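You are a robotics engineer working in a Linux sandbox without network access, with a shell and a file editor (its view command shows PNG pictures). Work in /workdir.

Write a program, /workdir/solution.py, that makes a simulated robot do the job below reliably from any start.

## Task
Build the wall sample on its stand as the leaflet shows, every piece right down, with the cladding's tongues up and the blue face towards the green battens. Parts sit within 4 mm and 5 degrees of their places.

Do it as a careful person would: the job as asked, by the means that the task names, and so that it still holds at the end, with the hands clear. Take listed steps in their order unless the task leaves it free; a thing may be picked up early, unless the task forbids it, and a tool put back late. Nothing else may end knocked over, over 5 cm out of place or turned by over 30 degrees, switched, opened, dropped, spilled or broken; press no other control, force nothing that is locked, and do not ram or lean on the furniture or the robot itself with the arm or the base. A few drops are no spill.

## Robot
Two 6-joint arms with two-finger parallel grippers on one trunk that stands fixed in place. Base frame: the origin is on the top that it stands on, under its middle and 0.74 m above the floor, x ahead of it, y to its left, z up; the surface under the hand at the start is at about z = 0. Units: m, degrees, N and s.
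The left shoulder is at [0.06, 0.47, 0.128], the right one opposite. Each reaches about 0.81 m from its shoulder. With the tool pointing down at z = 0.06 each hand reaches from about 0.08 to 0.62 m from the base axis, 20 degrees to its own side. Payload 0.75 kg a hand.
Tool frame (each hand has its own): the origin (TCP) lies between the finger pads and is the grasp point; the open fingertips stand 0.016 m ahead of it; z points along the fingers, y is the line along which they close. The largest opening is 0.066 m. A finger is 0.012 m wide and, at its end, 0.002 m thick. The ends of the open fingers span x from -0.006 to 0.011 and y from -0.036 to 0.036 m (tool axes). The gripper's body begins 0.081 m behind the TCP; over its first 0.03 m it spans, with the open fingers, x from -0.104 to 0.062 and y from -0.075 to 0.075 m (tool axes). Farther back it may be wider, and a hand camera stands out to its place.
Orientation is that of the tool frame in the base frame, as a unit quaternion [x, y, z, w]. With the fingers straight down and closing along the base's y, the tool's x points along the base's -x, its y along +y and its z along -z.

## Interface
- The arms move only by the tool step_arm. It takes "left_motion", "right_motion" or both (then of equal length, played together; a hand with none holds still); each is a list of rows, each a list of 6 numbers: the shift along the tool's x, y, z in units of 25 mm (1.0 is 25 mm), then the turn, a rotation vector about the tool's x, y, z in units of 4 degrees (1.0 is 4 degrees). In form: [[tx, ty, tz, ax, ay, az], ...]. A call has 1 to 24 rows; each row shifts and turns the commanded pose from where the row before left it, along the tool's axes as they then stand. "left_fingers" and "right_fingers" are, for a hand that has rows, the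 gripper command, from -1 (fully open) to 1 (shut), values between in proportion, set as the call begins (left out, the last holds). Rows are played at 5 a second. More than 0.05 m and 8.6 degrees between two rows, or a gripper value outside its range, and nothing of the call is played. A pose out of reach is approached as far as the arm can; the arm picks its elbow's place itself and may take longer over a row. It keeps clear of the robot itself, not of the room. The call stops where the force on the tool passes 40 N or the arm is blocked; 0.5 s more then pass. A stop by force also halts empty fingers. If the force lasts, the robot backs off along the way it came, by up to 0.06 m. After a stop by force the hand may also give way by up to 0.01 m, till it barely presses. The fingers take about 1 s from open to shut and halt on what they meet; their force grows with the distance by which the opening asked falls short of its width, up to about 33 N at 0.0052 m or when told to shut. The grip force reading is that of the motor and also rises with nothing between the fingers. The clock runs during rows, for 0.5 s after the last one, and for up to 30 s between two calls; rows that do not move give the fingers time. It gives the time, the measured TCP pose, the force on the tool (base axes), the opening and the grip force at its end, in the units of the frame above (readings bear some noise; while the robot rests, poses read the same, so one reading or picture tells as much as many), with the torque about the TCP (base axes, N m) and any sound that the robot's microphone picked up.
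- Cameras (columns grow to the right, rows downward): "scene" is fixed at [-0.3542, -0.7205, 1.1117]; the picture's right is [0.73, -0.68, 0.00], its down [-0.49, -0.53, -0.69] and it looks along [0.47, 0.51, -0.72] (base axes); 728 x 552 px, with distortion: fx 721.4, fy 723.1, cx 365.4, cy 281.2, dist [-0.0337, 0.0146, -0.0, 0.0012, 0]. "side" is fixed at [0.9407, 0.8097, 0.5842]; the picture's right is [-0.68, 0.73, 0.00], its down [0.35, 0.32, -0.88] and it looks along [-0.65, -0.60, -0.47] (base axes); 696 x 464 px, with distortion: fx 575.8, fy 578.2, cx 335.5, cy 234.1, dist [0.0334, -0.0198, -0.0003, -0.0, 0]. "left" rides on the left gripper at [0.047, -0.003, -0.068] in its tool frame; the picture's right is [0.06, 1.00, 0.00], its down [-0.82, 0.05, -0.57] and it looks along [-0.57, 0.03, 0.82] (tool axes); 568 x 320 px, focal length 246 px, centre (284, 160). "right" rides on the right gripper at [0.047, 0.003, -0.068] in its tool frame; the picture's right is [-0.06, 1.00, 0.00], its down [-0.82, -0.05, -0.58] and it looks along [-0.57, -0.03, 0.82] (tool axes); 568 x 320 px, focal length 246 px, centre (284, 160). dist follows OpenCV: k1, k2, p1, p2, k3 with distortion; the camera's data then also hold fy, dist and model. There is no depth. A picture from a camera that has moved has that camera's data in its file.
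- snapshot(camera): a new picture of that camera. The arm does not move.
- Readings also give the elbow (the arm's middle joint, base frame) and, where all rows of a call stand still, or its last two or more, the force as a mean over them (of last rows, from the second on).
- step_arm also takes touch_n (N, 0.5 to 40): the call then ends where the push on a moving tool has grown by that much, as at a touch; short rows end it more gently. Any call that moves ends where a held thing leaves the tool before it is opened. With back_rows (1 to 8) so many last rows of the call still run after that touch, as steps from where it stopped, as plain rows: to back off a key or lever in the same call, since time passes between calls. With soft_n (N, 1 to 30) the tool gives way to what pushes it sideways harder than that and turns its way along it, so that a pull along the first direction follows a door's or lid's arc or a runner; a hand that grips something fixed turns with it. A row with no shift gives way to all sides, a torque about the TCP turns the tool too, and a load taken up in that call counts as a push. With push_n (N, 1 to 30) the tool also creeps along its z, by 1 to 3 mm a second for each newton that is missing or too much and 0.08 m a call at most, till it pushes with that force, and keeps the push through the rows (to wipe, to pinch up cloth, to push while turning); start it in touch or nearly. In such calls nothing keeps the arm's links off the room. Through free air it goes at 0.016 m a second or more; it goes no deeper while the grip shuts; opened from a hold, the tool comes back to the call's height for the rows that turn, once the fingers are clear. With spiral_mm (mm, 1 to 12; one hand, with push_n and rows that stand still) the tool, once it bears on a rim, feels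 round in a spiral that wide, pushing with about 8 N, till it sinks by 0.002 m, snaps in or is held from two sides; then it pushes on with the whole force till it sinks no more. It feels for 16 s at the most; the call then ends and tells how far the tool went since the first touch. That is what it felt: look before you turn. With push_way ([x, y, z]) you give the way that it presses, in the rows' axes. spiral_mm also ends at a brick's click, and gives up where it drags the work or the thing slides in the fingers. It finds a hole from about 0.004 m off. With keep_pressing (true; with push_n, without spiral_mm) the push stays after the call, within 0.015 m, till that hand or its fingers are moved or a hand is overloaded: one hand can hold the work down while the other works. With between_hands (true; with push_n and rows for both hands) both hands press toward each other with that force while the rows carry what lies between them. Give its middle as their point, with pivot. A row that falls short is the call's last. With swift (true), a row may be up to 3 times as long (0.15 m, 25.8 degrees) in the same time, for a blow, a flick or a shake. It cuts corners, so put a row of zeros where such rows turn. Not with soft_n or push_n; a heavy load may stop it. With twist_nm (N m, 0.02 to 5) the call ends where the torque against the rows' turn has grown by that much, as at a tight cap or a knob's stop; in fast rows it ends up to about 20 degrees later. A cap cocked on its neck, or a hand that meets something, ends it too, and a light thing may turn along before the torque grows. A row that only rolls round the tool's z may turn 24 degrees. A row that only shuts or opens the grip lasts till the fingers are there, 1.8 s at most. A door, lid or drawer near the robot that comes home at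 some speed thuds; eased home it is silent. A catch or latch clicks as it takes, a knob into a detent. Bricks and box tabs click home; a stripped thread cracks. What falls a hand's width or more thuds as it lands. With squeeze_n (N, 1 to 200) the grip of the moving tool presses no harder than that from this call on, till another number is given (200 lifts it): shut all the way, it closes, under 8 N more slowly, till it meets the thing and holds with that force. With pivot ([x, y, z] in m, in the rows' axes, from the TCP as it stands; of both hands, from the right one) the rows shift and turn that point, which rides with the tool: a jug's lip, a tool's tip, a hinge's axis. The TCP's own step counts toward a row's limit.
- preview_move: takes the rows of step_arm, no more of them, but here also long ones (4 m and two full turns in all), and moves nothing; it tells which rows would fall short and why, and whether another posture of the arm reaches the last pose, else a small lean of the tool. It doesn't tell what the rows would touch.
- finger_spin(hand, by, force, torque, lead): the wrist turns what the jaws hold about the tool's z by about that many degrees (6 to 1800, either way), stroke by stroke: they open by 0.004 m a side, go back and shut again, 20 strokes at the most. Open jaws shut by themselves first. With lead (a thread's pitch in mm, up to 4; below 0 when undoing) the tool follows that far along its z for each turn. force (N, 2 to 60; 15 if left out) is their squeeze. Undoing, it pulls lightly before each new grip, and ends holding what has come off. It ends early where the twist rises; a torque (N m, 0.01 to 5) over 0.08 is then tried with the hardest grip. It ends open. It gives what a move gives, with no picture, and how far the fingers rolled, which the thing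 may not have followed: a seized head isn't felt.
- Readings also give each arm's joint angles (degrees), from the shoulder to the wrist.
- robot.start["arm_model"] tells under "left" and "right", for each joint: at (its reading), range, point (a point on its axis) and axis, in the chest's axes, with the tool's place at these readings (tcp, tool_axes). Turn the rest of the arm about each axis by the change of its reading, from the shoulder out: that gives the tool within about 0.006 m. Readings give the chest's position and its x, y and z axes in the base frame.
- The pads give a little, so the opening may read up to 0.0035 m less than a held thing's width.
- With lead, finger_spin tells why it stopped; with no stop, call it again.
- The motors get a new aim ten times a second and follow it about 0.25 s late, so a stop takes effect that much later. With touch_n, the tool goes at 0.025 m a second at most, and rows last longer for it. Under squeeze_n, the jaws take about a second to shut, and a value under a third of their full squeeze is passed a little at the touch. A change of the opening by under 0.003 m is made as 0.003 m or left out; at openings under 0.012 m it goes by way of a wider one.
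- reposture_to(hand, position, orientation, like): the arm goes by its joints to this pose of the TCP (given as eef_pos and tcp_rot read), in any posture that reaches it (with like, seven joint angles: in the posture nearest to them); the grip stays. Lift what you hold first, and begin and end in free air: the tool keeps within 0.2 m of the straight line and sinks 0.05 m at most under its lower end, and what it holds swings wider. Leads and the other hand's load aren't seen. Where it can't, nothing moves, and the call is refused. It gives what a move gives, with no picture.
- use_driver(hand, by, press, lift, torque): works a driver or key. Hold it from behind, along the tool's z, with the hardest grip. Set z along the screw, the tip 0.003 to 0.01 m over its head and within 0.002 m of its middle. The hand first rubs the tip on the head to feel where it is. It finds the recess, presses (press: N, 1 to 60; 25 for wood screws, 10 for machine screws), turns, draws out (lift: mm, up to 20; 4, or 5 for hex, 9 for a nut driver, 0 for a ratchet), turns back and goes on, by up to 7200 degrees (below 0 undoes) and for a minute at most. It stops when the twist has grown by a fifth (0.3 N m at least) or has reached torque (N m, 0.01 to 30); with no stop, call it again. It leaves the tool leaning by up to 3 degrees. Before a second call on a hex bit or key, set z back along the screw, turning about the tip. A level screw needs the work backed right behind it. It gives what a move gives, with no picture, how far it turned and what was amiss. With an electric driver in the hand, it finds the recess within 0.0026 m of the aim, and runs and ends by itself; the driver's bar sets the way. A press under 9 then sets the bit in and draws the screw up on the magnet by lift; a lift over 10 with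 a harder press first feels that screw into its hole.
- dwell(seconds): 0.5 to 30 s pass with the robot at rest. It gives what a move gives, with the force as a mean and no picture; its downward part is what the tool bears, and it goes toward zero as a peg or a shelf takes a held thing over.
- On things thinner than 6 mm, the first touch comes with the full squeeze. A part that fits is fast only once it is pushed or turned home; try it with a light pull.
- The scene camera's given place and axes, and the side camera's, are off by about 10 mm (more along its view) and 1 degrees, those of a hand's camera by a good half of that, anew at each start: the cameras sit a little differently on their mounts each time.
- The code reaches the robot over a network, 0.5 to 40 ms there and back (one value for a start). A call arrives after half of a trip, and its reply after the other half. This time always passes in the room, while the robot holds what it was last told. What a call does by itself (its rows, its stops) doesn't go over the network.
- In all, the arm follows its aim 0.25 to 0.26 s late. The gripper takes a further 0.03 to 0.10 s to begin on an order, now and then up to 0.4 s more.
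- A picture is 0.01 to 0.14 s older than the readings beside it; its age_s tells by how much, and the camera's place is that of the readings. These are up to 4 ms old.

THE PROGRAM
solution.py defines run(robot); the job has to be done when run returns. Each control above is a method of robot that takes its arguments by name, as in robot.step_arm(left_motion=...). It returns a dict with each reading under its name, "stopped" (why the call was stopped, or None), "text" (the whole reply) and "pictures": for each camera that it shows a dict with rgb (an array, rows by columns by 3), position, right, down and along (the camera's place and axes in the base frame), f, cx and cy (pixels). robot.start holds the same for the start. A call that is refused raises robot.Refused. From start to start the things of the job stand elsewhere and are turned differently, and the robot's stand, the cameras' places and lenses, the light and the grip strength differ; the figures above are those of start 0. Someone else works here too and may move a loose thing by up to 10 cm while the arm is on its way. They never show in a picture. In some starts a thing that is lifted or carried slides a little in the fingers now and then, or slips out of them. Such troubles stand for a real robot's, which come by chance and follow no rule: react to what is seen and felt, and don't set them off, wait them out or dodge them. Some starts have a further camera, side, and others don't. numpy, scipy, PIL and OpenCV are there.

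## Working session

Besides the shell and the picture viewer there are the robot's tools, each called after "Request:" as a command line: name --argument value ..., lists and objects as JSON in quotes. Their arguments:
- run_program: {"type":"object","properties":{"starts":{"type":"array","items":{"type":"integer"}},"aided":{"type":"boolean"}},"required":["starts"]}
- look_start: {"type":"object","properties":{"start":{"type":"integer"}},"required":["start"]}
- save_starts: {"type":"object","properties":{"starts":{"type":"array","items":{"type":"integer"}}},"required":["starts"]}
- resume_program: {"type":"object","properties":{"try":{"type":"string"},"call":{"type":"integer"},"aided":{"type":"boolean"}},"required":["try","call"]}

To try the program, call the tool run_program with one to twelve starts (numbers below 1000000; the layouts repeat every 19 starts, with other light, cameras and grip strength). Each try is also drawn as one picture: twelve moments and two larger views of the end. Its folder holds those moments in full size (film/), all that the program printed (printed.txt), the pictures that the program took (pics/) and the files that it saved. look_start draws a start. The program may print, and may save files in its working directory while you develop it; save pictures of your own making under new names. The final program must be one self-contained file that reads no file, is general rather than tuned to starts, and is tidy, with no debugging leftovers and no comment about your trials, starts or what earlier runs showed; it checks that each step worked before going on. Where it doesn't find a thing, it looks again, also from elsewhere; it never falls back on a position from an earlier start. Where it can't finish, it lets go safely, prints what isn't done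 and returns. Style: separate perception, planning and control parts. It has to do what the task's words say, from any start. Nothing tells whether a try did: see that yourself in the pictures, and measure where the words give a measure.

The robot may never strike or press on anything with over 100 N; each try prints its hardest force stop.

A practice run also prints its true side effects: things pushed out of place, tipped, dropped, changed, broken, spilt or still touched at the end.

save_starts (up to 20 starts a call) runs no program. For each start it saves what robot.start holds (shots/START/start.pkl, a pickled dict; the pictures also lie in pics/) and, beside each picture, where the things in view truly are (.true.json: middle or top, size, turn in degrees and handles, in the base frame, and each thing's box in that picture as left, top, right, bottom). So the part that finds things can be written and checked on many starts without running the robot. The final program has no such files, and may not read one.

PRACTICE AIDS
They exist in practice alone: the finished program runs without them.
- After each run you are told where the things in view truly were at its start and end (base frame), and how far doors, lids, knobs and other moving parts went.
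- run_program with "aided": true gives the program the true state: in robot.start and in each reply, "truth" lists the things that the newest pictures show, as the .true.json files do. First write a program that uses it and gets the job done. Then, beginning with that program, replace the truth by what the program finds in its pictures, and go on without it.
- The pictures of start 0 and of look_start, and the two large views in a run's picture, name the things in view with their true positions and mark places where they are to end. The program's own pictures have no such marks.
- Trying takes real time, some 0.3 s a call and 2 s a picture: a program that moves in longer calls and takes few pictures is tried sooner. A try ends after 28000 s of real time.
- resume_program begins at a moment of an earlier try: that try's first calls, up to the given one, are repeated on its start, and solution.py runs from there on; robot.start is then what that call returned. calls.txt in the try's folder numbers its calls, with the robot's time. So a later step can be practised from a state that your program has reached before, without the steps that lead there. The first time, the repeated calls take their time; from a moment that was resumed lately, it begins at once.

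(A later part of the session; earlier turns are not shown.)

```bash
cd /workdir && cat src/65_skills.py src/70_job.py
```

```text
# ---- Skills --------------------------------------------------------------------------

SHUT_HAND = hand_boxes(0)


class Skills:
    """Moves under the eyes of the hand cameras; each raises Setback where it does not work."""

    def __init__(self, robot):
        self.robot, self.scene = robot, Scene(robot.start)
        self.arms = list(self.scene.arms.values())
        self.drives = {arm: Drive(robot, arm) for arm in self.arms}

    def picture(self, arm):
        return View(self.robot.snapshot(camera=arm.hand)["pictures"][arm.hand], arm, self.scene.other(arm))

    # Getting about

    def go(self, arm, goal, floor=0.0):
        scene = self.scene
        path = route(arm, arm.q, goal, scene.carried(arm), scene.obstacles(arm), scene.rng, floor)
        if path is None:
            raise Setback(f"there is no free route for the {arm.hand} arm")
        for posture in path:
            room = clearance(arm, np.array([arm.q, posture]), scene.carried(arm), scene.obstacles(arm)).min()
            self.drives[arm].follow([posture], 0.035 if room > 0.035 else 0.025)

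    def park(self, arm):
        goal = mirrored(arm.hand, PARKED)
        if np.abs(arm.q - goal).max() > 3 * DEG:
            self.go(arm, goal, SURVEY_HEIGHT if self.scene.missing else 0)

    def back_off(self, arm):
        """Lifts the hand, with what it holds, clear of what is around it."""
        scene = self.scene
        doubtful = [body.boxes().grown([0.1, 0.1, 0.02] if body.kind is STAND else 0.02) for body in scene.lost]
        around = Boxes.join([scene.obstacles(arm), *doubtful])
        distance = rise(arm, arm.pose(), scene.carried(arm) if scene.on(arm) else SHUT_HAND, around, 0.03)
        start = arm.pose()
        for part in [0.012, distance] if distance > 0.02 else [distance] if distance else []:
            self.drives[arm].glide(backed_off(start, [part])[0], touching=part < distance)

    def tour(self, stops):
        """Pictures from these (arm, posture) stops, high over the table."""
        views = []
        for arm, posture in stops:
            try:
                self.park(self.scene.other(arm))
                self.go(arm, posture, SURVEY_HEIGHT)
                views.append(self.picture(arm))
            except Setback as reason:
                print(f"Leaving out one view: {reason}.")
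        return views

    # Taking and setting down

    def take(self, move):
        self.take_hold(move)
        self.back_off(move.arm)
        self.watch(move.body, move.arm)

    def take_hold(self, move):
        arm, body, drive = move.arm, move.body, self.drives[move.arm]
        self.park(self.scene.other(arm))
        drive.fingers(move.opening())
        planned = move.tool()
        hover = rise(arm, planned, SHUT_HAND, body.boxes(), 0.03)
        self.go(arm, arm.solve(backed_off(planned, [hover])[0]))
        body.loosen(LEANING / 2)
        view = self.picture(arm)
        self.scene.check_table(view)
        if body in self.scene.bodies:
            self.scene.reconsider(view, body)

        def aim(distance):
            change = vector_of(inverse(planned) @ move.tool())
            if body not in self.scene.bodies or norm(change[:3]) > 0.012 or norm(change[3:]) > 10 * DEG:
                raise Setback("it is not where it was")
            return backed_off(move.tool(), [distance])[0]

        heights = np.arange(0, hover + MM, 0.002)
        near = heights[np.minimum(SHUT_HAND.at(backed_off(planned, heights)).gap(body.boxes()), 0.007).argmax()]
        drive.settle(aim(near), FINGERTIPS, 0.002)
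        self.confirm(arm, body)
        drive.settle(aim(near), FINGERTIPS, 0.0012)
        if not drive.descend(aim(0)):
            raise Setback("the fingers met something")
        self.confirm(arm, body)
        drive.settle(aim(0), FINGERTIPS, 0.0015)
        self.grip(move)

    def confirm(self, arm, body):
        body.loosen(2 * CREEP)
        self.scene.check(self.picture(arm), [body])

    def grip(self, move):
        """Shuts the fingers; the pads square the body, which keeps its place within their plane."""
        arm, body = move.arm, move.body
        self.drives[arm].fingers(0)
        if not -0.006 < arm.opening - move.width < 0.002 + 0.045 * norm(move.skew):
            self.drives[arm].fingers(move.opening())
            self.scene.lose(body)
            raise Setback("the fingers did not close on it")
        slid = vector_of(inverse(arm.pose()) @ move.tool()) * [1, 0, 1, 0, 1, 0]
        body.put(arm.pose() @ pose_of(slid) @ inverse(move.grasp), GRIPPED + norm(move.skew) * SLIP, arm, arm.pose())
        arm.load_changed()

    def watch(self, body, *arms):
        """Takes new pictures of a held body and of the stand."""
        scene = self.scene
        if body.carrier.opening < 0.005:
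            raise Setback("it slipped out of the fingers")
        body.loosen(WOBBLE)
        for stand in scene.all_of(STAND):
            stand.loosen(CREEP)
        views = [self.picture(arm) for arm in arms]
        for view in views:
            scene.check(view, scene.all_of(STAND))
        if STAND in scene.missing:
            raise Setback("the stand is not where it was")
        if body.carrier in arms:
            scene.find_held(views, body)
        for view in views:
            scene.observe(view, [body], may_move=True)

    def let_go(self, body, opening, carrier=None):
        arm = body.carrier
        self.drives[arm].fingers(opening)
        body.put(body.pose(), LEANING / 2, carrier)
        arm.load_changed()

    def set_down(self, move, spot):
        arm, body, drive = move.arm, move.body, self.drives[move.arm]

        def aim(height):
            return raised(height) @ spot @ inverse(body.on_carrier())

        self.park(self.scene.other(arm))
        self.go(arm, arm.solve(aim(0.03)))
        self.watch(body, arm)
        drive.settle(aim(0.007), body.kind.boxes.at(body.on_carrier()).corners()[0], 0.0015)
        drive.press(aim(0), 0.002)
        self.release_on_table(move)

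    def slide(self, move):
        """Draws a body over the table to the move's spot."""
        self.take_hold(move)
        try:
            self.drives[move.arm].glide(move.spot @ inverse(move.body.on_carrier()), 0.006, touching=True)
        finally:
            self.release_on_table(move)

    def release_on_table(self, move):
        arm, body = move.arm, move.body
        self.let_go(body, pick_opening(move.width))
        body.put(body.kind.levelled(body.pose())[0], FLAT)
        self.back_off(arm)
        self.scene.check_table(self.picture(arm))

    def leave(self, body):
        """Lowers a held body onto whatever is below it, and lets go."""
        arm = body.carrier
        with suppress(Setback):
            self.drives[arm].descend(raised(-body.boxes().bottom()) @ arm.pose())
        self.let_go(body, pick_opening(arm.opening))
        self.back_off(arm)

    # Fitting parts

    def post(self, observer, body, pose, swept):
        """Brings a free hand, clear of the swept boxes, to where it sees the body at this pose."""
        self.drives[observer].fingers(FULL_OPENING)
        for posture in viewpoints(self.scene, self.picture(observer), body, pose, swept)[:4]:
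            try:
                return self.go(observer, posture)
            except Setback as reason:
                print(f"Trying another viewpoint: {reason}.")

    def post_observer(self, body, way):
        """Brings the other hand to where it sees the body go in."""
        arm, stand = body.carrier, self.scene.all_of(STAND)[0].pose()
        poses = stand @ np.r_[raised([0.04]) @ way.stops[0], way.poses()]
        postures = [arm.q, *arm.solve(poses @ inverse(body.on_carrier()))]
        swept = Boxes.join([arm.foot(), body.kind.boxes.at(poses[1]), *[arm.boxes(q) for q in postures]])
        self.post(self.scene.other(arm), body, stand @ way.stops[-1], swept)

    def pictures_of(self, body, pose):
        """Pictures from both hands, and from better places as long as they would show too little of the body at this pose."""
        views = [self.picture(arm) for arm in self.arms]
        for arm, other in (self.arms, self.arms[::-1]):
            if sum(len(edge_samples(view, body.kind, pose, self.scene.things(body)).weight) for view in views) < 40:
                with suppress(Setback):
                    self.park(other)
                    self.post(arm, body, pose, Boxes.join([other.boxes(), other.foot()]))
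                    views.append(self.picture(arm))
        return views

    def aim(self, body, pose):
        """The tool pose that gives a held body this pose in the stand's axes."""
        return self.scene.all_of(STAND)[0].pose() @ pose @ inverse(body.on_carrier())

    def line_up(self, body, pose):
        arm, drive = body.carrier, self.drives[body.carrier]
        for _ in range(4):
            drive.settle(self.aim(body, pose), body.underside(), 0.0008)
            self.watch(body, arm, self.scene.other(arm))
            if norm(drive.miss(self.aim(body, pose), body.underside()) * [1, 1, 0.3]).max() < 0.0011:
                break

    def advance(self, body, poses, stride):
        """Leads a held body from the first of these poses through the others; tells whether it got there.

        Its way is fixed at the start: to follow the stand with a part that is in it would drag it along.
        """
        arm, drive, stand = body.carrier, self.drives[body.carrier], self.scene.all_of(STAND)[0].pose()
        goals = [stand @ pose for a, b in zip(poses, poses[1:]) for pose in steps(a, b, stride)]
        for count, goal in enumerate(goals, 1):
            down = drive.stride(goal @ inverse(body.on_carrier()), body.underside())
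            if not down or count % 2 == 0 or count == len(goals):
                self.watch(body, self.scene.other(arm))
            if drive.miss(goal @ inverse(body.on_carrier()), body.underside())[:, Z].max() > JAM + 0.003 * down:
                return False
        return True

    def insert(self, body, way, aside):
        """Leads a held body along the way, entering this far aside of it; tells whether it got to the end."""
        arm, observer = body.carrier, self.scene.other(body.carrier)
        self.park(observer)
        first = self.aim(body, way.stops[0])
        hover = rise(arm, first, self.scene.carried(arm), self.scene.things(body), 0.055)
        self.go(arm, arm.solve(backed_off(first, [hover])[0]))
        self.post_observer(body, way)
        for _ in range(2):
            self.watch(body, arm, observer)
            self.drives[arm].glide(self.aim(body, way.stops[0]))
        for a, b in zip(way.stops[1:], way.stops[2:]):
            self.line_up(body, a)
            if not self.advance(body, [a, b], STRIDE):
                return False
        self.line_up(body, shift(aside) @ way.stops[-1])
        if not len(way.entry):
            return True
        if not self.advance(body, shift(aside) @ np.r_[way.stops[-1:], way.entry], SHORT_STRIDE):
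            return False
        here = self.scene.on_stand(body)
        return self.advance(body, [here, shift([*here[:2, 3], way.end[Z, 3]])], STRIDE)

    def withdraw(self, body, way):
        """Takes out a body that did not go in: upward, or back along its way where the arm does not reach that high."""
        self.watch(body, *self.arms)
        self.back_off(body.carrier)
        if body.boxes().gap(self.scene.things(body)) < 0.008:
            for stop in way.stops[-2::-1]:
                self.drives[body.carrier].glide(self.aim(body, stop))

    def release(self, move, place):
        """Lets go of a body in the stand, after pressing it home if it has come that far down its slot."""
        arm, body = move.arm, move.body
        proud = place.error(self.scene.on_stand(body))[Z]
        if place.is_guided() and proud < JAM:
            self.drives[arm].press(raised(-proud) @ arm.pose(), 0.003)
            self.watch(body, self.scene.other(arm))
        self.let_go(body, release_opening(move.width), self.scene.all_of(STAND)[0])
        self.back_off(arm)

    def push_down(self, arm, tool, height):
        """Presses with shut fingers from this height above the tool pose down to it."""
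        drive = self.drives[arm]
        self.park(self.scene.other(arm))
        drive.fingers(0)
        self.go(arm, arm.solve(raised(height + 0.02) @ tool))
        drive.settle(raised(height + 0.006) @ tool, FINGERTIPS, 0.0015)
        drive.descend(tool)
        drive.press(arm.pose(), 0.005)
        self.back_off(arm)


# ======================================================================================
# The job
# ======================================================================================

class Unfinished(Exception):
    """The job cannot go on."""


class Job:
    ATTEMPTS = 9
    MISSES = np.array([0, 0, 1.5, -1.5]) * MM  # tried in turn where a part does not go in

    def __init__(self, robot):
        self.skills = Skills(robot)
        self.scene, self.arms = self.skills.scene, self.skills.arms
        self.planner = Planner(self.scene)
        self.built = []
        self.unfound = 0

    def build(self):
        self.survey()
        self.bring_stand_in_reach()
        for place in WALL:
            self.install(place)

    # Finding things

    def whole_table(self, arms, scatter):
        """Stops for a tour over the whole table, scattered by this angle around the usual ones."""
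        return [(arm, np.clip(q + self.scene.rng.uniform(-1, 1, 6) * [1, 0, 0, 1, 0, 3] * scatter, *arm.range))
                for arm in arms for q in mirrored(arm.hand, SURVEY)]

    def survey(self):
        for arm in self.arms:
            with suppress(Setback):
                self.skills.drives[arm].follow([arm.q - [0, 14 * DEG, 0, 0, 0, 0]])
        for scatter in (0, 8 * DEG, 12 * DEG):
            views = self.skills.tour(self.whole_table(self.arms, scatter))
            if STAND in self.scene.missing:
                self.scene.calibrate(views)
            if STAND not in self.scene.missing:
                self.scene.search(views)
            if not self.scene.missing:
                break
        if STAND in self.scene.missing:
            raise Unfinished("the stand was not found")
        self.unfound = len(self.scene.missing)

    def loose(self, kind):
        """The loose bodies of a kind, after a search with the free hands for whatever has gone missing."""
        scene, arms = self.scene, [arm for arm in self.arms if not self.scene.on(arm)]

        def at_hand():
            return [body for body in scene.all_of(kind) if body.carrier is None and STAND not in scene.missing]

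        views = []
        for scatter in (None, 0, 10 * DEG):
            if at_hand() and len(scene.missing) <= self.unfound:
                break
            if scatter is not None:
                views += self.skills.tour(self.whole_table(arms, scatter))
            elif scene.lost:
                spots = [body.pose()[:3, 3] for body in scene.lost]
                views += self.skills.tour(survey_near([self.skills.picture(arm) for arm in arms], spots, scene.things(), 7))
            for view in views:
                scene.check_table(view)
            if views:
                scene.search(views)
        self.unfound = len(scene.missing)
        if not at_hand():
            raise Unfinished(f"the {'stand' if STAND in scene.missing else kind.name} was not found")
        return at_hand()

    # Building

    def bring_stand_in_reach(self):
        """Slides the empty stand a little where one of its slots lies beyond the arms' turn."""
        origin = self.loose(STAND)[0].pose()
        for _ in range(3):
            reached = self.planner.in_reach(self.loose(STAND)[0].pose(), 1.2 * DEG)
            move = None if reached else self.planner.stand_move(origin)
            if move is None:
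                return
            try:
                self.skills.slide(move)
            except Setback as reason:
                print(f"Trying to slide the stand again: {reason}.")
                with suppress(Setback):
                    self.skills.back_off(move.arm)

    def install(self, place):
        self.forget_troubles()
        stuck = False
        for _ in range(self.ATTEMPTS):
            bodies = self.loose(place.kind)
            move = self.planner.next_move(place, bodies)
            if move is None and stuck:
                move = self.planner.clearing_move(bodies[0])
            stuck = move is None
            if stuck:
                self.forget_troubles()
                self.scene.lose(bodies[0])
                continue
            try:
                self.transfer(move, place)
            except Setback as reason:
                print(f"Trying the {place.kind.name} again: {reason}.")
                move.arm.troubles.append(move.arm.q)
                self.recover(move, place)
            if move.body.carrier is not None and self.seat(move.body, place):
                self.built.append(move.body)
                return
        raise Unfinished(f"the {place.kind.name} could not be fitted")

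    def forget_troubles(self):
        for arm in self.arms:
            arm.troubles.clear()

    def transfer(self, move, place):
        """Takes the body into the wall or, where this hold does not allow that, to a better spot on the table."""
        body = move.body
        self.skills.take(move)
        for miss in self.MISSES:
            way = self.planner.way_in(move, place) if move.spot is None else None
            if way is None:
                return self.put_by(move, place)
            closing = inverse(body.on_carrier())[:3, 1] * [1, 1, 0]
            doubtful = closing if place.tipped else np.cross([0, 0, 1], closing)
            if self.skills.insert(body, way, miss * doubtful) or place.holds(self.scene.on_stand(body)):
                return self.skills.release(move, place)
            self.skills.withdraw(body, way)
        raise Setback("it does not go in")

    def put_by(self, move, place):
        if STAND in self.scene.missing:
            self.loose(STAND)
        spot = self.planner.spot_for(move, place)
        if spot is None:
            raise Setback("there is no room to set it down")
        self.skills.set_down(move, spot)

    def recover(self, move, place):
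        """Frees the hand after a setback."""
        arm, body = move.arm, move.body
        if body in self.scene.on(None):
            self.scene.lose(body)
        for _ in range(4):
            try:
                stand = next(iter(self.scene.all_of(STAND)), None)
                if body.carrier is arm and (arm.opening < 0.005 or stand and place.holds(self.scene.on_stand(body))):
                    self.skills.let_go(body, release_opening(move.width), stand)
                self.skills.back_off(arm)
                if body.carrier is arm:
                    self.put_by(replace(move, spot=None), place)
                return
            except Setback as reason:
                print(f"Freeing the {arm.hand} hand again: {reason}.")
        if body.carrier is arm:
            raise Unfinished(f"the {place.kind.name} could not be set down")

    def seat(self, body, place):
        """Checks that a body that was let go sits in its place, and presses it down where it stands proud."""
        for pushes_left in (2, 1, 0):
            home = body.carrier.pose() @ place.pose()
            if norm(body.on_carrier()[:2, 3] - place.pose()[:2, 3]) > 0.012:
                break
            merit = self.scene.find_released(self.skills.pictures_of(body, home), body, home)
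            error = place.error(body.on_carrier())
            if merit < 0.1:
                break
            down = error[Z] < (0.0022 if pushes_left == 2 else 0.0033)
            if down and norm(error[:2]) < (0.003 if place.is_guided() else 0.0023) and norm(error[3:]) < 3 * DEG:
                return True
            push = self.planner.push(body, body.carrier.pose() @ place.pose())
            if not pushes_left or push is None or norm(error[:2]) > 0.005 or down and not place.is_guided():
                body.put(body.pose(), LEANING)
                return False
            with suppress(Setback):
                self.skills.push_down(*push, max(error[Z], 0))
        self.scene.lose(body)
        return False

    def stand_clear(self):
        for arm in self.arms:
            with suppress(Setback):
                for body in self.scene.on(arm):
                    self.skills.leave(body)
                self.skills.park(arm)


def run(robot):
    job = Job(robot)
    try:
        job.build()
        print("The wall sample is built.")
    except Unfinished as reason:
        print(f"Not done, as {reason}. Still to be fitted: {', '.join(place.kind.name for place in WALL[len(job.built):])}.")
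    job.stand_clear()
```

```bash
cd /workdir && cat src/50_plan.py
```

```text
# ======================================================================================
# Planning
# ======================================================================================

@dataclass
class Way:
    """Poses in the stand's axes: a part is lined up at each stop, led through the entry, then lowered to the end."""
    stops: np.ndarray
    entry: np.ndarray
    end: np.ndarray

    def poses(self):
        return np.r_[self.stops, self.entry, [self.end]]


@dataclass
class Place:
    """Where a part goes, and the stops on its way there, in the stand's axes and in millimetres.

    The last stop but one is 5 mm over the part's slot or tenon; a part that has neither is let go there.
    """
    kind: Kind
    stops: list
    tipped: bool = False  # a long board goes in with one corner first
    sideways: tuple = ()  # lower ways in from the wall's ends, each in place of the stops before the last two

    def pose(self):
        return shift(np.multiply(self.stops[-1], MM))

    def error(self, pose):
        """How far the part's middle is shifted and turned from this place."""
        middle = shift(self.kind.middle)
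        return vector_of(inverse(self.pose() @ middle) @ pose @ middle)

    def free_drop(self):
        """The height over its place from which on the stand holds the part, so that it can be let go."""
        return (self.stops[-2][Z] - 17 - self.stops[-1][Z]) * MM

    def is_guided(self):
        return bool(self.free_drop() > 0)

    def holds(self, pose):
        offset = (pose - self.pose())[:3, 3]
        return norm(offset[:2]) < 0.004 and offset[Z] < self.free_drop()

    def entries(self):
        """(cost, stops, entry) for each way of getting the part in.

        Tipped, its low corner has room to spare. That corner is then slid to the end of the slot,
        which leaves all the play to the other corner as the part is levelled.
        """
        stops = shift(np.multiply(self.stops[:-1], MM))
        depth, beyond = 13, 2 + 20 * self.kind.height
        straight = raised([-depth * MM] * self.is_guided()) @ stops[-1]
        yield 4 * self.tipped, stops, straight
        for lead in self.sideways:
            yield 1, np.r_[shift(np.multiply(lead, MM)), stops[-1:]], straight
        for side in (-1, 1) if self.tipped else ():
            corner = shift([0, side * self.kind.boxes.halves[0, Y], 0])
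            poses = np.array([stops[-1] @ shift([0, side * out * MM, -down * MM]) @ corner @ turn(X, -side * roll * DEG) @ inverse(corner)
                              for out, down, roll in ((-3.5, 1, 5), (-3.5, depth, 5), (beyond, depth, 5), (beyond, depth, 0))])
            yield 0, np.r_[stops[:-1], poses[:1]], poses[1:]

    def releases(self):
        """(cost, pose) for letting go in the place itself, or above it where the hand has no room lower."""
        heights = np.arange(0.01, self.free_drop() + MM / 2, 0.012)
        return [(0, self.pose()), *zip(8 + heights / 0.008, raised(heights) @ self.pose())]


def in_frame(side, *stops):
    """Stops (y, z) in the plane of the timber frame, on one side of its middle."""
    return [(-24, side * y, z) for y, z in stops]


# In the order of the leaflet's steps.
WALL = [Place(PLASTER, [(-82.4, 0, 62), (-82.4, 0, 39), (-82.4, 0, 12)], tipped=True),
        Place(STRAND, [(-38, 0, 100), (-64, 0, 72), (-64.5, 0, 39), (-64.5, 0, 12)], tipped=True),
        *[Place(CLADDING, [(74.2, 0, 182), (74.2, 0, 163), (74.2, 0, z)], tipped=True) for z in (34, 74, 114)],
        *[Place(BATTEN, [(26, y, 84), (47.5, y, 39), (47.5, y, 12)]) for y in (-44.7, 44.7)],
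        Place(FIBRE, [(0, 0, 100), (20, 0, 70), (20, 0, 39), (20, 0, 12)], tipped=True),
        Place(INSULATION, in_frame(1, (0, 203), (0, 189), (0, 66.5), (0, 64)),
              sideways=[in_frame(side, (135, 100), (112, 91), (0, 91)) for side in (-1, 1)]),
        *[Place(STUD, in_frame(side, (60, 203), (60, 189), (60, 92), (53.5, 87), (53.5, 64)),
                sideways=[in_frame(side, (128, 101), (105, 92), (60, 92))]) for side in (-1, 1)],
        Place(PLATE, in_frame(1, (0, 235), (0, 217), (0, 184)))]

TILTS = np.array([0] + [tilt * side for tilt in (7, 14, 21, 30, 45, 60, 75, 90) for side in (-1, 1)]) * DEG
CLOSING = {X: turn(Z, np.pi / 2) @ UPSIDE_DOWN, Y: UPSIDE_DOWN, Z: turn(X, np.pi / 2)}
SQUARE = np.zeros((1, 2))
SKEWS = np.concatenate([np.array([(15, 0), (27, 0), (38, 0), (0, 8), (0, 13), (0, 21), (0, 30)]) * side for side in (-DEG, DEG)])
DOUBLE_SKEWS = np.array([(swivel, roll) for swivel in (-35, -20, 20, 35) for roll in (-24, -13, 13, 24)]) * DEG
APPROACH = np.array([0, 0.015, 0.035, 0.06])
REGRASP_COST, STEPPING_STONE_COST = 5.0, 40.0
STAND_PLAY = spread([25, 25, 0], [0, 0, 18])


@dataclass
class Grasps:
    """Ways to hold a thing: tool poses in its axes, the widths between the pads, and how poor each hold is."""
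    tools: np.ndarray
    widths: np.ndarray
    costs: np.ndarray

    def __getitem__(self, which):
        return Grasps(self.tools[which], self.widths[which], self.costs[which])


@cache
def grasps_of(kind):
    rows = []
    for order, (axis, width, points) in enumerate(kind.grips):
        tilts = np.arange(0, 360, 15) * DEG if axis == Z else TILTS
        for rank, point in enumerate(points):
            tools = (shift(np.multiply(point, MM)) @ CLOSING[axis] @ turn(Y, tilts)[:, None] @ [UPRIGHT, HALF_TURN]).reshape(-1, 4, 4)
            free = hand_boxes((width + 4) * MM).at(tools).gap(kind.boxes) > 0.0015
            rows += [(tool, width * MM, 0.3 * order + 0.8 * rank / len(points)) for tool in tools[free]]
    return Grasps(*map(np.array, zip(*rows)))


def pick_opening(width, skew=SQUARE[0]):
    return np.minimum(width + 0.016 + 0.027 * norm(skew), FULL_OPENING)


def release_opening(width):
    return min(width + 0.007, FULL_OPENING)


def skewed(tools, skew):
    """Tool poses swivelled and rolled out of square with the thing, which the shutting pads then turn."""
    level = shift(tools[..., :3, 3] - [0, 0, 0.008]) @ turn(Z, np.arctan2(tools[..., 1, 1], tools[..., 0, 1]))
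    return level @ turn(Z, skew[0]) @ turn(Y, skew[1]) @ inverse(level) @ tools


def posture_costs(arm, ways, spare=DEG):
    """How awkward each way (..., steps, 4, 4) of the tool is for the arm; infinite where it is out of reach or failed twice."""
    q = arm.solve(ways)
    slack = arm.slack(q).min(-1)
    lean = np.arccos(np.clip(-ways[..., 0, 2, 2], -1, 1))
    cost = 2 * np.exp(-np.maximum(slack, 0) / (5 * DEG)) + (lean / (45 * DEG)) ** 2
    troubles = sum(np.exp(-np.square(norm((q - trouble)[..., :5]).min(-1) / (18 * DEG))) for trouble in arm.troubles)
    smooth = np.abs(np.diff(q, axis=-2)).max((-1, -2)) < 35 * DEG
    feasible = (slack > spare) & smooth & (np.abs(ways[..., 0, 2, 1]) < 0.55) & (lean < 100 * DEG) & (troubles < 1.5)
    return np.where(feasible, cost + 4 * troubles, np.inf)


def way_costs(arm, ways, openings, obstacles, least=0.001, spare=DEG):
    """posture_costs for ways (n, steps, 4, 4), raised for tight spots and infinite where the hand would touch."""
    costs = posture_costs(arm, ways, spare)
    for opening in np.unique(openings[np.isfinite(costs)]):
        which = np.isfinite(costs) & (openings == opening)
        gaps = clearance(arm, arm.solve(ways[which]).reshape(-1, 6), hand_boxes(opening), obstacles)
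        gaps = gaps.reshape(which.sum(), -1).min(1)
        costs[which] += np.where(gaps > least, 6 / (1 + np.exp(gaps / 0.002)) + 2 * np.exp(-gaps / 0.008), np.inf)
    return costs


def hold_costs(kind, poses, grasps):
    """Rises with the torque that the thing's weight has about the closing axis."""
    tools = poses @ grasps.tools
    lever = np.cross(kind.centre(poses) - tools[..., :3, 3], tools[..., :3, 1])[..., 2]
    return (lever * kind.volume / 7e-6) ** 2


@dataclass
class Move:
    """One hand's part of a transfer: how it takes the body and, unless that goes to the wall, where it sets it down."""
    cost: float
    arm: ArmModel
    body: Body
    twin: np.ndarray
    grasp: np.ndarray
    width: float
    skew: np.ndarray
    spot: np.ndarray = None

    def tool(self):
        return skewed(self.body.pose() @ self.twin @ self.grasp, self.skew)

    def opening(self):
        return pick_opening(self.width, self.skew)


class Planner:
    """Finds which hand takes a part and how, by way of the table where one hold cannot do both ends."""

    def __init__(self, scene):
        self.scene = scene

    def next_move(self, place, bodies):
        """The first move of the best plan that brings one of these bodies to the place, or None."""
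        grasps = grasps_of(place.kind)
        ends = self.ends(place, bodies)
        if not any(np.isfinite(costs).any() for costs in ends.values()):
            return None
        for skews, least in ((SQUARE, 0.001), (SQUARE, -0.005), (SKEWS, 0.001), (np.r_[SKEWS, DOUBLE_SKEWS], -0.003)):
            picks = [pick for body in bodies for arm in ends for pick in self.picks(arm, body, grasps, skews, least)]
            moves = [replace(pick, cost=pick.cost + ends[pick.arm][index]) for pick, index in picks]
            for good_enough, thorough in ((2 * REGRASP_COST, False), (STEPPING_STONE_COST, True)):
                if all(move.cost > good_enough for move in moves):
                    moves += [move for body in bodies for move in self.regrasps([p for p, _ in picks if p.body is body], ends, thorough)]
            best = min(moves, key=lambda move: move.cost, default=None)
            if picks and np.isfinite(best.cost):
                return best
        return None

    def clearing_move(self, body):
        """A move that takes a neighbour of the body out of the hand's way, or None."""
        neighbours = [other for other in self.scene.on(None) if other.kind in LOOSE_PARTS and other is not body]
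        for other in sorted(neighbours, key=lambda other: float(other.boxes().gap(body.boxes(), 0.15)))[:2]:
            for move in self.regrasps(self.square_picks(other), {}):
                return move
        return None

    def stand_move(self, origin):
        """A move that slides the stand, no farther than STAND_PLAY from its origin, to where all of it is in easy reach."""
        stand, rng = self.scene.all_of(STAND)[0], self.scene.rng
        picks, others = self.square_picks(stand), self.scene.things(stand)
        room = min(stand.boxes().gap(others), 0.008) - 0.001
        for share in sorted(rng.uniform(-1, 1, (400, 6)) * (STAND_PLAY > 0), key=norm):
            way = steps(stand.pose(), origin @ pose_of(share * STAND_PLAY), 0.008)
            if STAND.boxes.at(way).gap(others).min() > room and self.in_reach(way[-1], 3.5 * DEG):
                moves = [replace(pick, spot=way[-1], cost=pick.cost + self.sliding_cost(pick, way, others)) for pick in picks]
                if any(np.isfinite(move.cost) for move in moves):
                    return min(moves, key=lambda move: move.cost)
        return None

    def sliding_cost(self, pick, way, obstacles):
        tools = np.r_[[pick.tool()], way @ pick.grasp, backed_off(way[-1] @ pick.grasp, APPROACH)]
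        return way_costs(pick.arm, tools[None], np.array([pick.opening()]), obstacles)[0]

    def in_reach(self, stand, spare):
        """Whether, with the stand at this pose, some arm reaches each place with so much to spare in its joints."""
        for place in WALL:
            grasps = grasps_of(place.kind)
            tools = grasps.tools[grasps.tools[:, 2, 2] < -0.4]
            ways = stand @ shift(np.multiply(place.stops[-2:], MM)) @ tools[:, None]
            if not any(np.isfinite(posture_costs(arm, ways, spare)).any() for arm in self.scene.arms.values()):
                return False
        return True

    def way_in(self, move, place):
        """The best way to the place for the body as the hand really holds it, or None."""
        held = Grasps(inverse(move.body.on_carrier())[None], np.array([move.width]), 0)
        entries, releases = self.insertions(move.arm, place, held, [move.body], -0.001, -0.5 * DEG)
        if np.isfinite(entries.min() + releases.min()):
            return Way(*list(place.entries())[entries.argmin()][1:], place.releases()[releases.argmin()][1])
        return None

    def spot_for(self, move, place):
        """Where to set down the body as the hand really holds it, or None."""
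        held = replace(move, cost=0, grasp=inverse(move.body.on_carrier()))
        if move.spot is not None:
            way = backed_off(move.spot @ held.grasp, APPROACH)[None]
            free = move.body.kind.boxes.at(move.spot).gap(self.scene.things(move.body)) > 0.01
            if free and np.isfinite(posture_costs(move.arm, way, -0.5 * DEG)):
                return move.spot
        ends = self.ends(place, [move.body]) if move.body.kind is place.kind else {}
        return next((regrasp.spot for regrasp in self.regrasps([held], ends)), None)

    def push(self, body, pose):
        """The arm and the tool pose with which shut fingers best press the body down to this pose, or None."""
        high_end = np.sign(body.pose()[2, Y]) * (abs(body.pose()[2, Y]) > DEG) * 0.4 * body.kind.boxes.halves[-1, Y]
        yaw, lean, roll = np.mgrid[0:360:30, 0:31:10, 0:360:30].reshape(3, -1) * DEG
        tools = pose @ shift([0, high_end, body.kind.height]) @ turn(Z, yaw) @ turn(Y, lean) @ turn(Z, roll) @ UPSIDE_DOWN @ raised(-0.016)
        ways = raised(np.linspace(0, body.pose()[2, 3] - pose[2, 3] + 0.025, 5)) @ tools[:, None]
        options = [(cost, arm, tool) for arm in self.scene.arms.values()
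                   for cost, tool in zip(way_costs(arm, ways, np.zeros(len(ways)), self.scene.things(body)), tools)]
        cost, arm, tool = min(options, key=lambda option: option[0])
        return (arm, tool) if np.isfinite(cost) else None

    def ends(self, place, bodies):
        """For each arm, the cost of fitting the part with each grasp; with no room to spare, if it must be."""
        grasps, pose = grasps_of(place.kind), self.scene.all_of(STAND)[0].pose() @ place.pose()
        for margins in ((0.001, DEG), (0, 0)):
            ends = {arm: np.maximum(*[costs.min(0) for costs in self.insertions(arm, place, grasps, bodies, *margins)])
                    + grasps.costs + hold_costs(place.kind, pose, grasps) for arm in self.scene.arms.values()}
            if any(np.isfinite(costs).any() for costs in ends.values()):
                break
        return ends

    def insertions(self, arm, place, grasps, bodies, least, spare):
        """The costs of the place's entries and of its releases (rows) with each grasp (columns)."""
        stand, obstacles = self.scene.all_of(STAND)[0].pose(), self.scene.things(*bodies)
        openings = np.array([release_opening(width) for width in grasps.widths])

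        def costs_along(poses):
            tools = stand @ np.array([pose for a, b in zip(poses, poses[1:]) for pose in steps(a, b, 0.02)]) @ grasps.tools[:, None]
            return way_costs(arm, tools, openings, obstacles, least, spare)

        def costs_above(pose, heights):
            return posture_costs(arm, backed_off(stand @ pose @ grasps.tools, heights), spare)

        entries = [cost + costs_along([stops[0], *stops, *entry]) + np.minimum(costs_above(stops[0], [0, 0.04, 0.08]), 3)
                   + np.where(place.kind.boxes.at(stand @ stops[0]).gap(obstacles) > 0.012, 0, np.inf)
                   for cost, stops, entry in place.entries()]
        mouth = shift(np.multiply(place.stops[-2], MM))
        releases = [cost + costs_along([mouth, mouth, pose]) + np.minimum(costs_above(pose, [0, 0.04]), 3)
                    + np.where(np.isfinite(costs_above(pose, APPROACH[:3])), 0, np.inf) for cost, pose in place.releases()]
        return np.array(entries), np.array(releases)

    def picks(self, arm, body, grasps, skews, least):
        """(move, index of its grasp) for each way in which the arm can take the body from where it lies."""
        others = self.scene.things(body)
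        for twin in body.kind.twins:
            pose = body.pose() @ twin
            for skew in skews:
                ways = backed_off(skewed(pose @ grasps.tools, skew), APPROACH)
                obstacles = Boxes.join([others, body.boxes()]) if skew.any() else others
                costs = way_costs(arm, ways, pick_opening(grasps.widths, skew), obstacles, least)
                costs += hold_costs(body.kind, pose, grasps) + norm(skew) / (12 * DEG)
                for index in np.flatnonzero(np.isfinite(costs)):
                    held = body.kind.boxes.at(ways[index, 0] @ inverse(grasps.tools[index]))
                    if not skew.any() or held.gap(Boxes.join([others, arm.foot()])) > 0.003:
                        yield Move(costs[index], arm, body, twin, grasps.tools[index], grasps.widths[index], skew), index

    def square_picks(self, body):
        return [pick for arm in self.scene.arms.values() for pick, _ in self.picks(arm, body, grasps_of(body.kind), SQUARE, 0.001)]

    def spots(self, body, count, span):
        """Random poses in which the body could rest on free table within span of the middle, and how crowded each one is."""
        kind, rng = body.kind, self.scene.rng
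        rests = [rest @ twin for rest in kind.rests for twin in kind.twins if kind not in SHEETS or rest is kind.rests[0]]
        places = np.c_[rng.uniform(0.1, 0.56, count), rng.uniform(-span, span, count), np.zeros(count)]
        poses = shift(places) @ turn(Z, rng.uniform(0, 2 * np.pi, count)) @ np.array(rests)[rng.integers(len(rests), size=count)]
        room = kind.boxes.at(poses).gap(Boxes.join([self.scene.things(body), *[a.foot() for a in self.scene.arms.values()]]))
        inland = np.array([cv2.pointPolygonTest(self.scene.table, place[:2], True) for place in places])
        free = (room > 0.018) & (inland > 0.09)
        return poses[free], 4 * np.exp(-room[free] / 0.025)

    def regrasps(self, picks, ends, thorough=False):
        """Moves to the table from where one more move reaches the wall; failing that, ones that stand the body up.

        A thorough search tries more grasps, on the part of the table that both arms reach.
        """
        if not picks:
            return
        body, obstacles = picks[0].body, self.scene.things(picks[0].body)
        kind, grasps = body.kind, grasps_of(body.kind)
        spots, crowding = self.spots(body, 12000, 0.18) if thorough else self.spots(body, 2500, 0.55)
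        picks = sorted(picks, key=lambda pick: pick.cost)
        picks = picks[:20] + picks[20::1 + len(picks) // 40]
        ranked = {arm: np.argsort(costs)[:np.isfinite(costs).sum()] for arm, costs in ends.items()}
        finals = [(arm, twin, index) for arm, order in ranked.items() for twin in kind.twins
                  for index in (order[::1 + len(order) // 40] if thorough else order[:16])]

        def costs_at(arm, poses, grasp, width, checked):
            ways, opening = backed_off(poses @ grasp, APPROACH if checked else APPROACH[[0, -1]]), pick_opening(width)
            costs = way_costs(arm, ways, np.full(len(ways), opening), obstacles, 0.002) if checked else posture_costs(arm, ways)
            reached = np.flatnonzero(np.isfinite(costs))
            costs[reached[hand_boxes(opening).at(ways[reached, 0]).bottom() < 0.002]] = np.inf
            return costs + hold_costs(kind, poses, Grasps(grasp, width, 0))

        for checked in (False, True):
            down = np.array([pick.cost + costs_at(pick.arm, spots, pick.grasp, pick.width, checked) for pick in picks])
            onward = np.min([ends[arm][i] + costs_at(arm, spots @ twin, grasps.tools[i], grasps.widths[i], checked)
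                             for arm, twin, i in finals] + [np.full(len(spots), np.inf)], 0)
            stepping_stone = STEPPING_STONE_COST + 10 * (np.abs(spots[:, 2, 2]) < 0.5) + 40 * norm(spots[:, :2, 3] - [0.35, 0])
            total = down.min(0) + np.minimum(onward, stepping_stone) + crowding + REGRASP_COST * (2 if kind in SHEETS else 1)
            best = np.argsort(total)[:60]
            spots, crowding = spots[best], crowding[best]
        if len(best) and np.isfinite(total[best[0]]):
            yield replace(picks[down[:, best[0]].argmin()], cost=total[best[0]], spot=spots[0])
```

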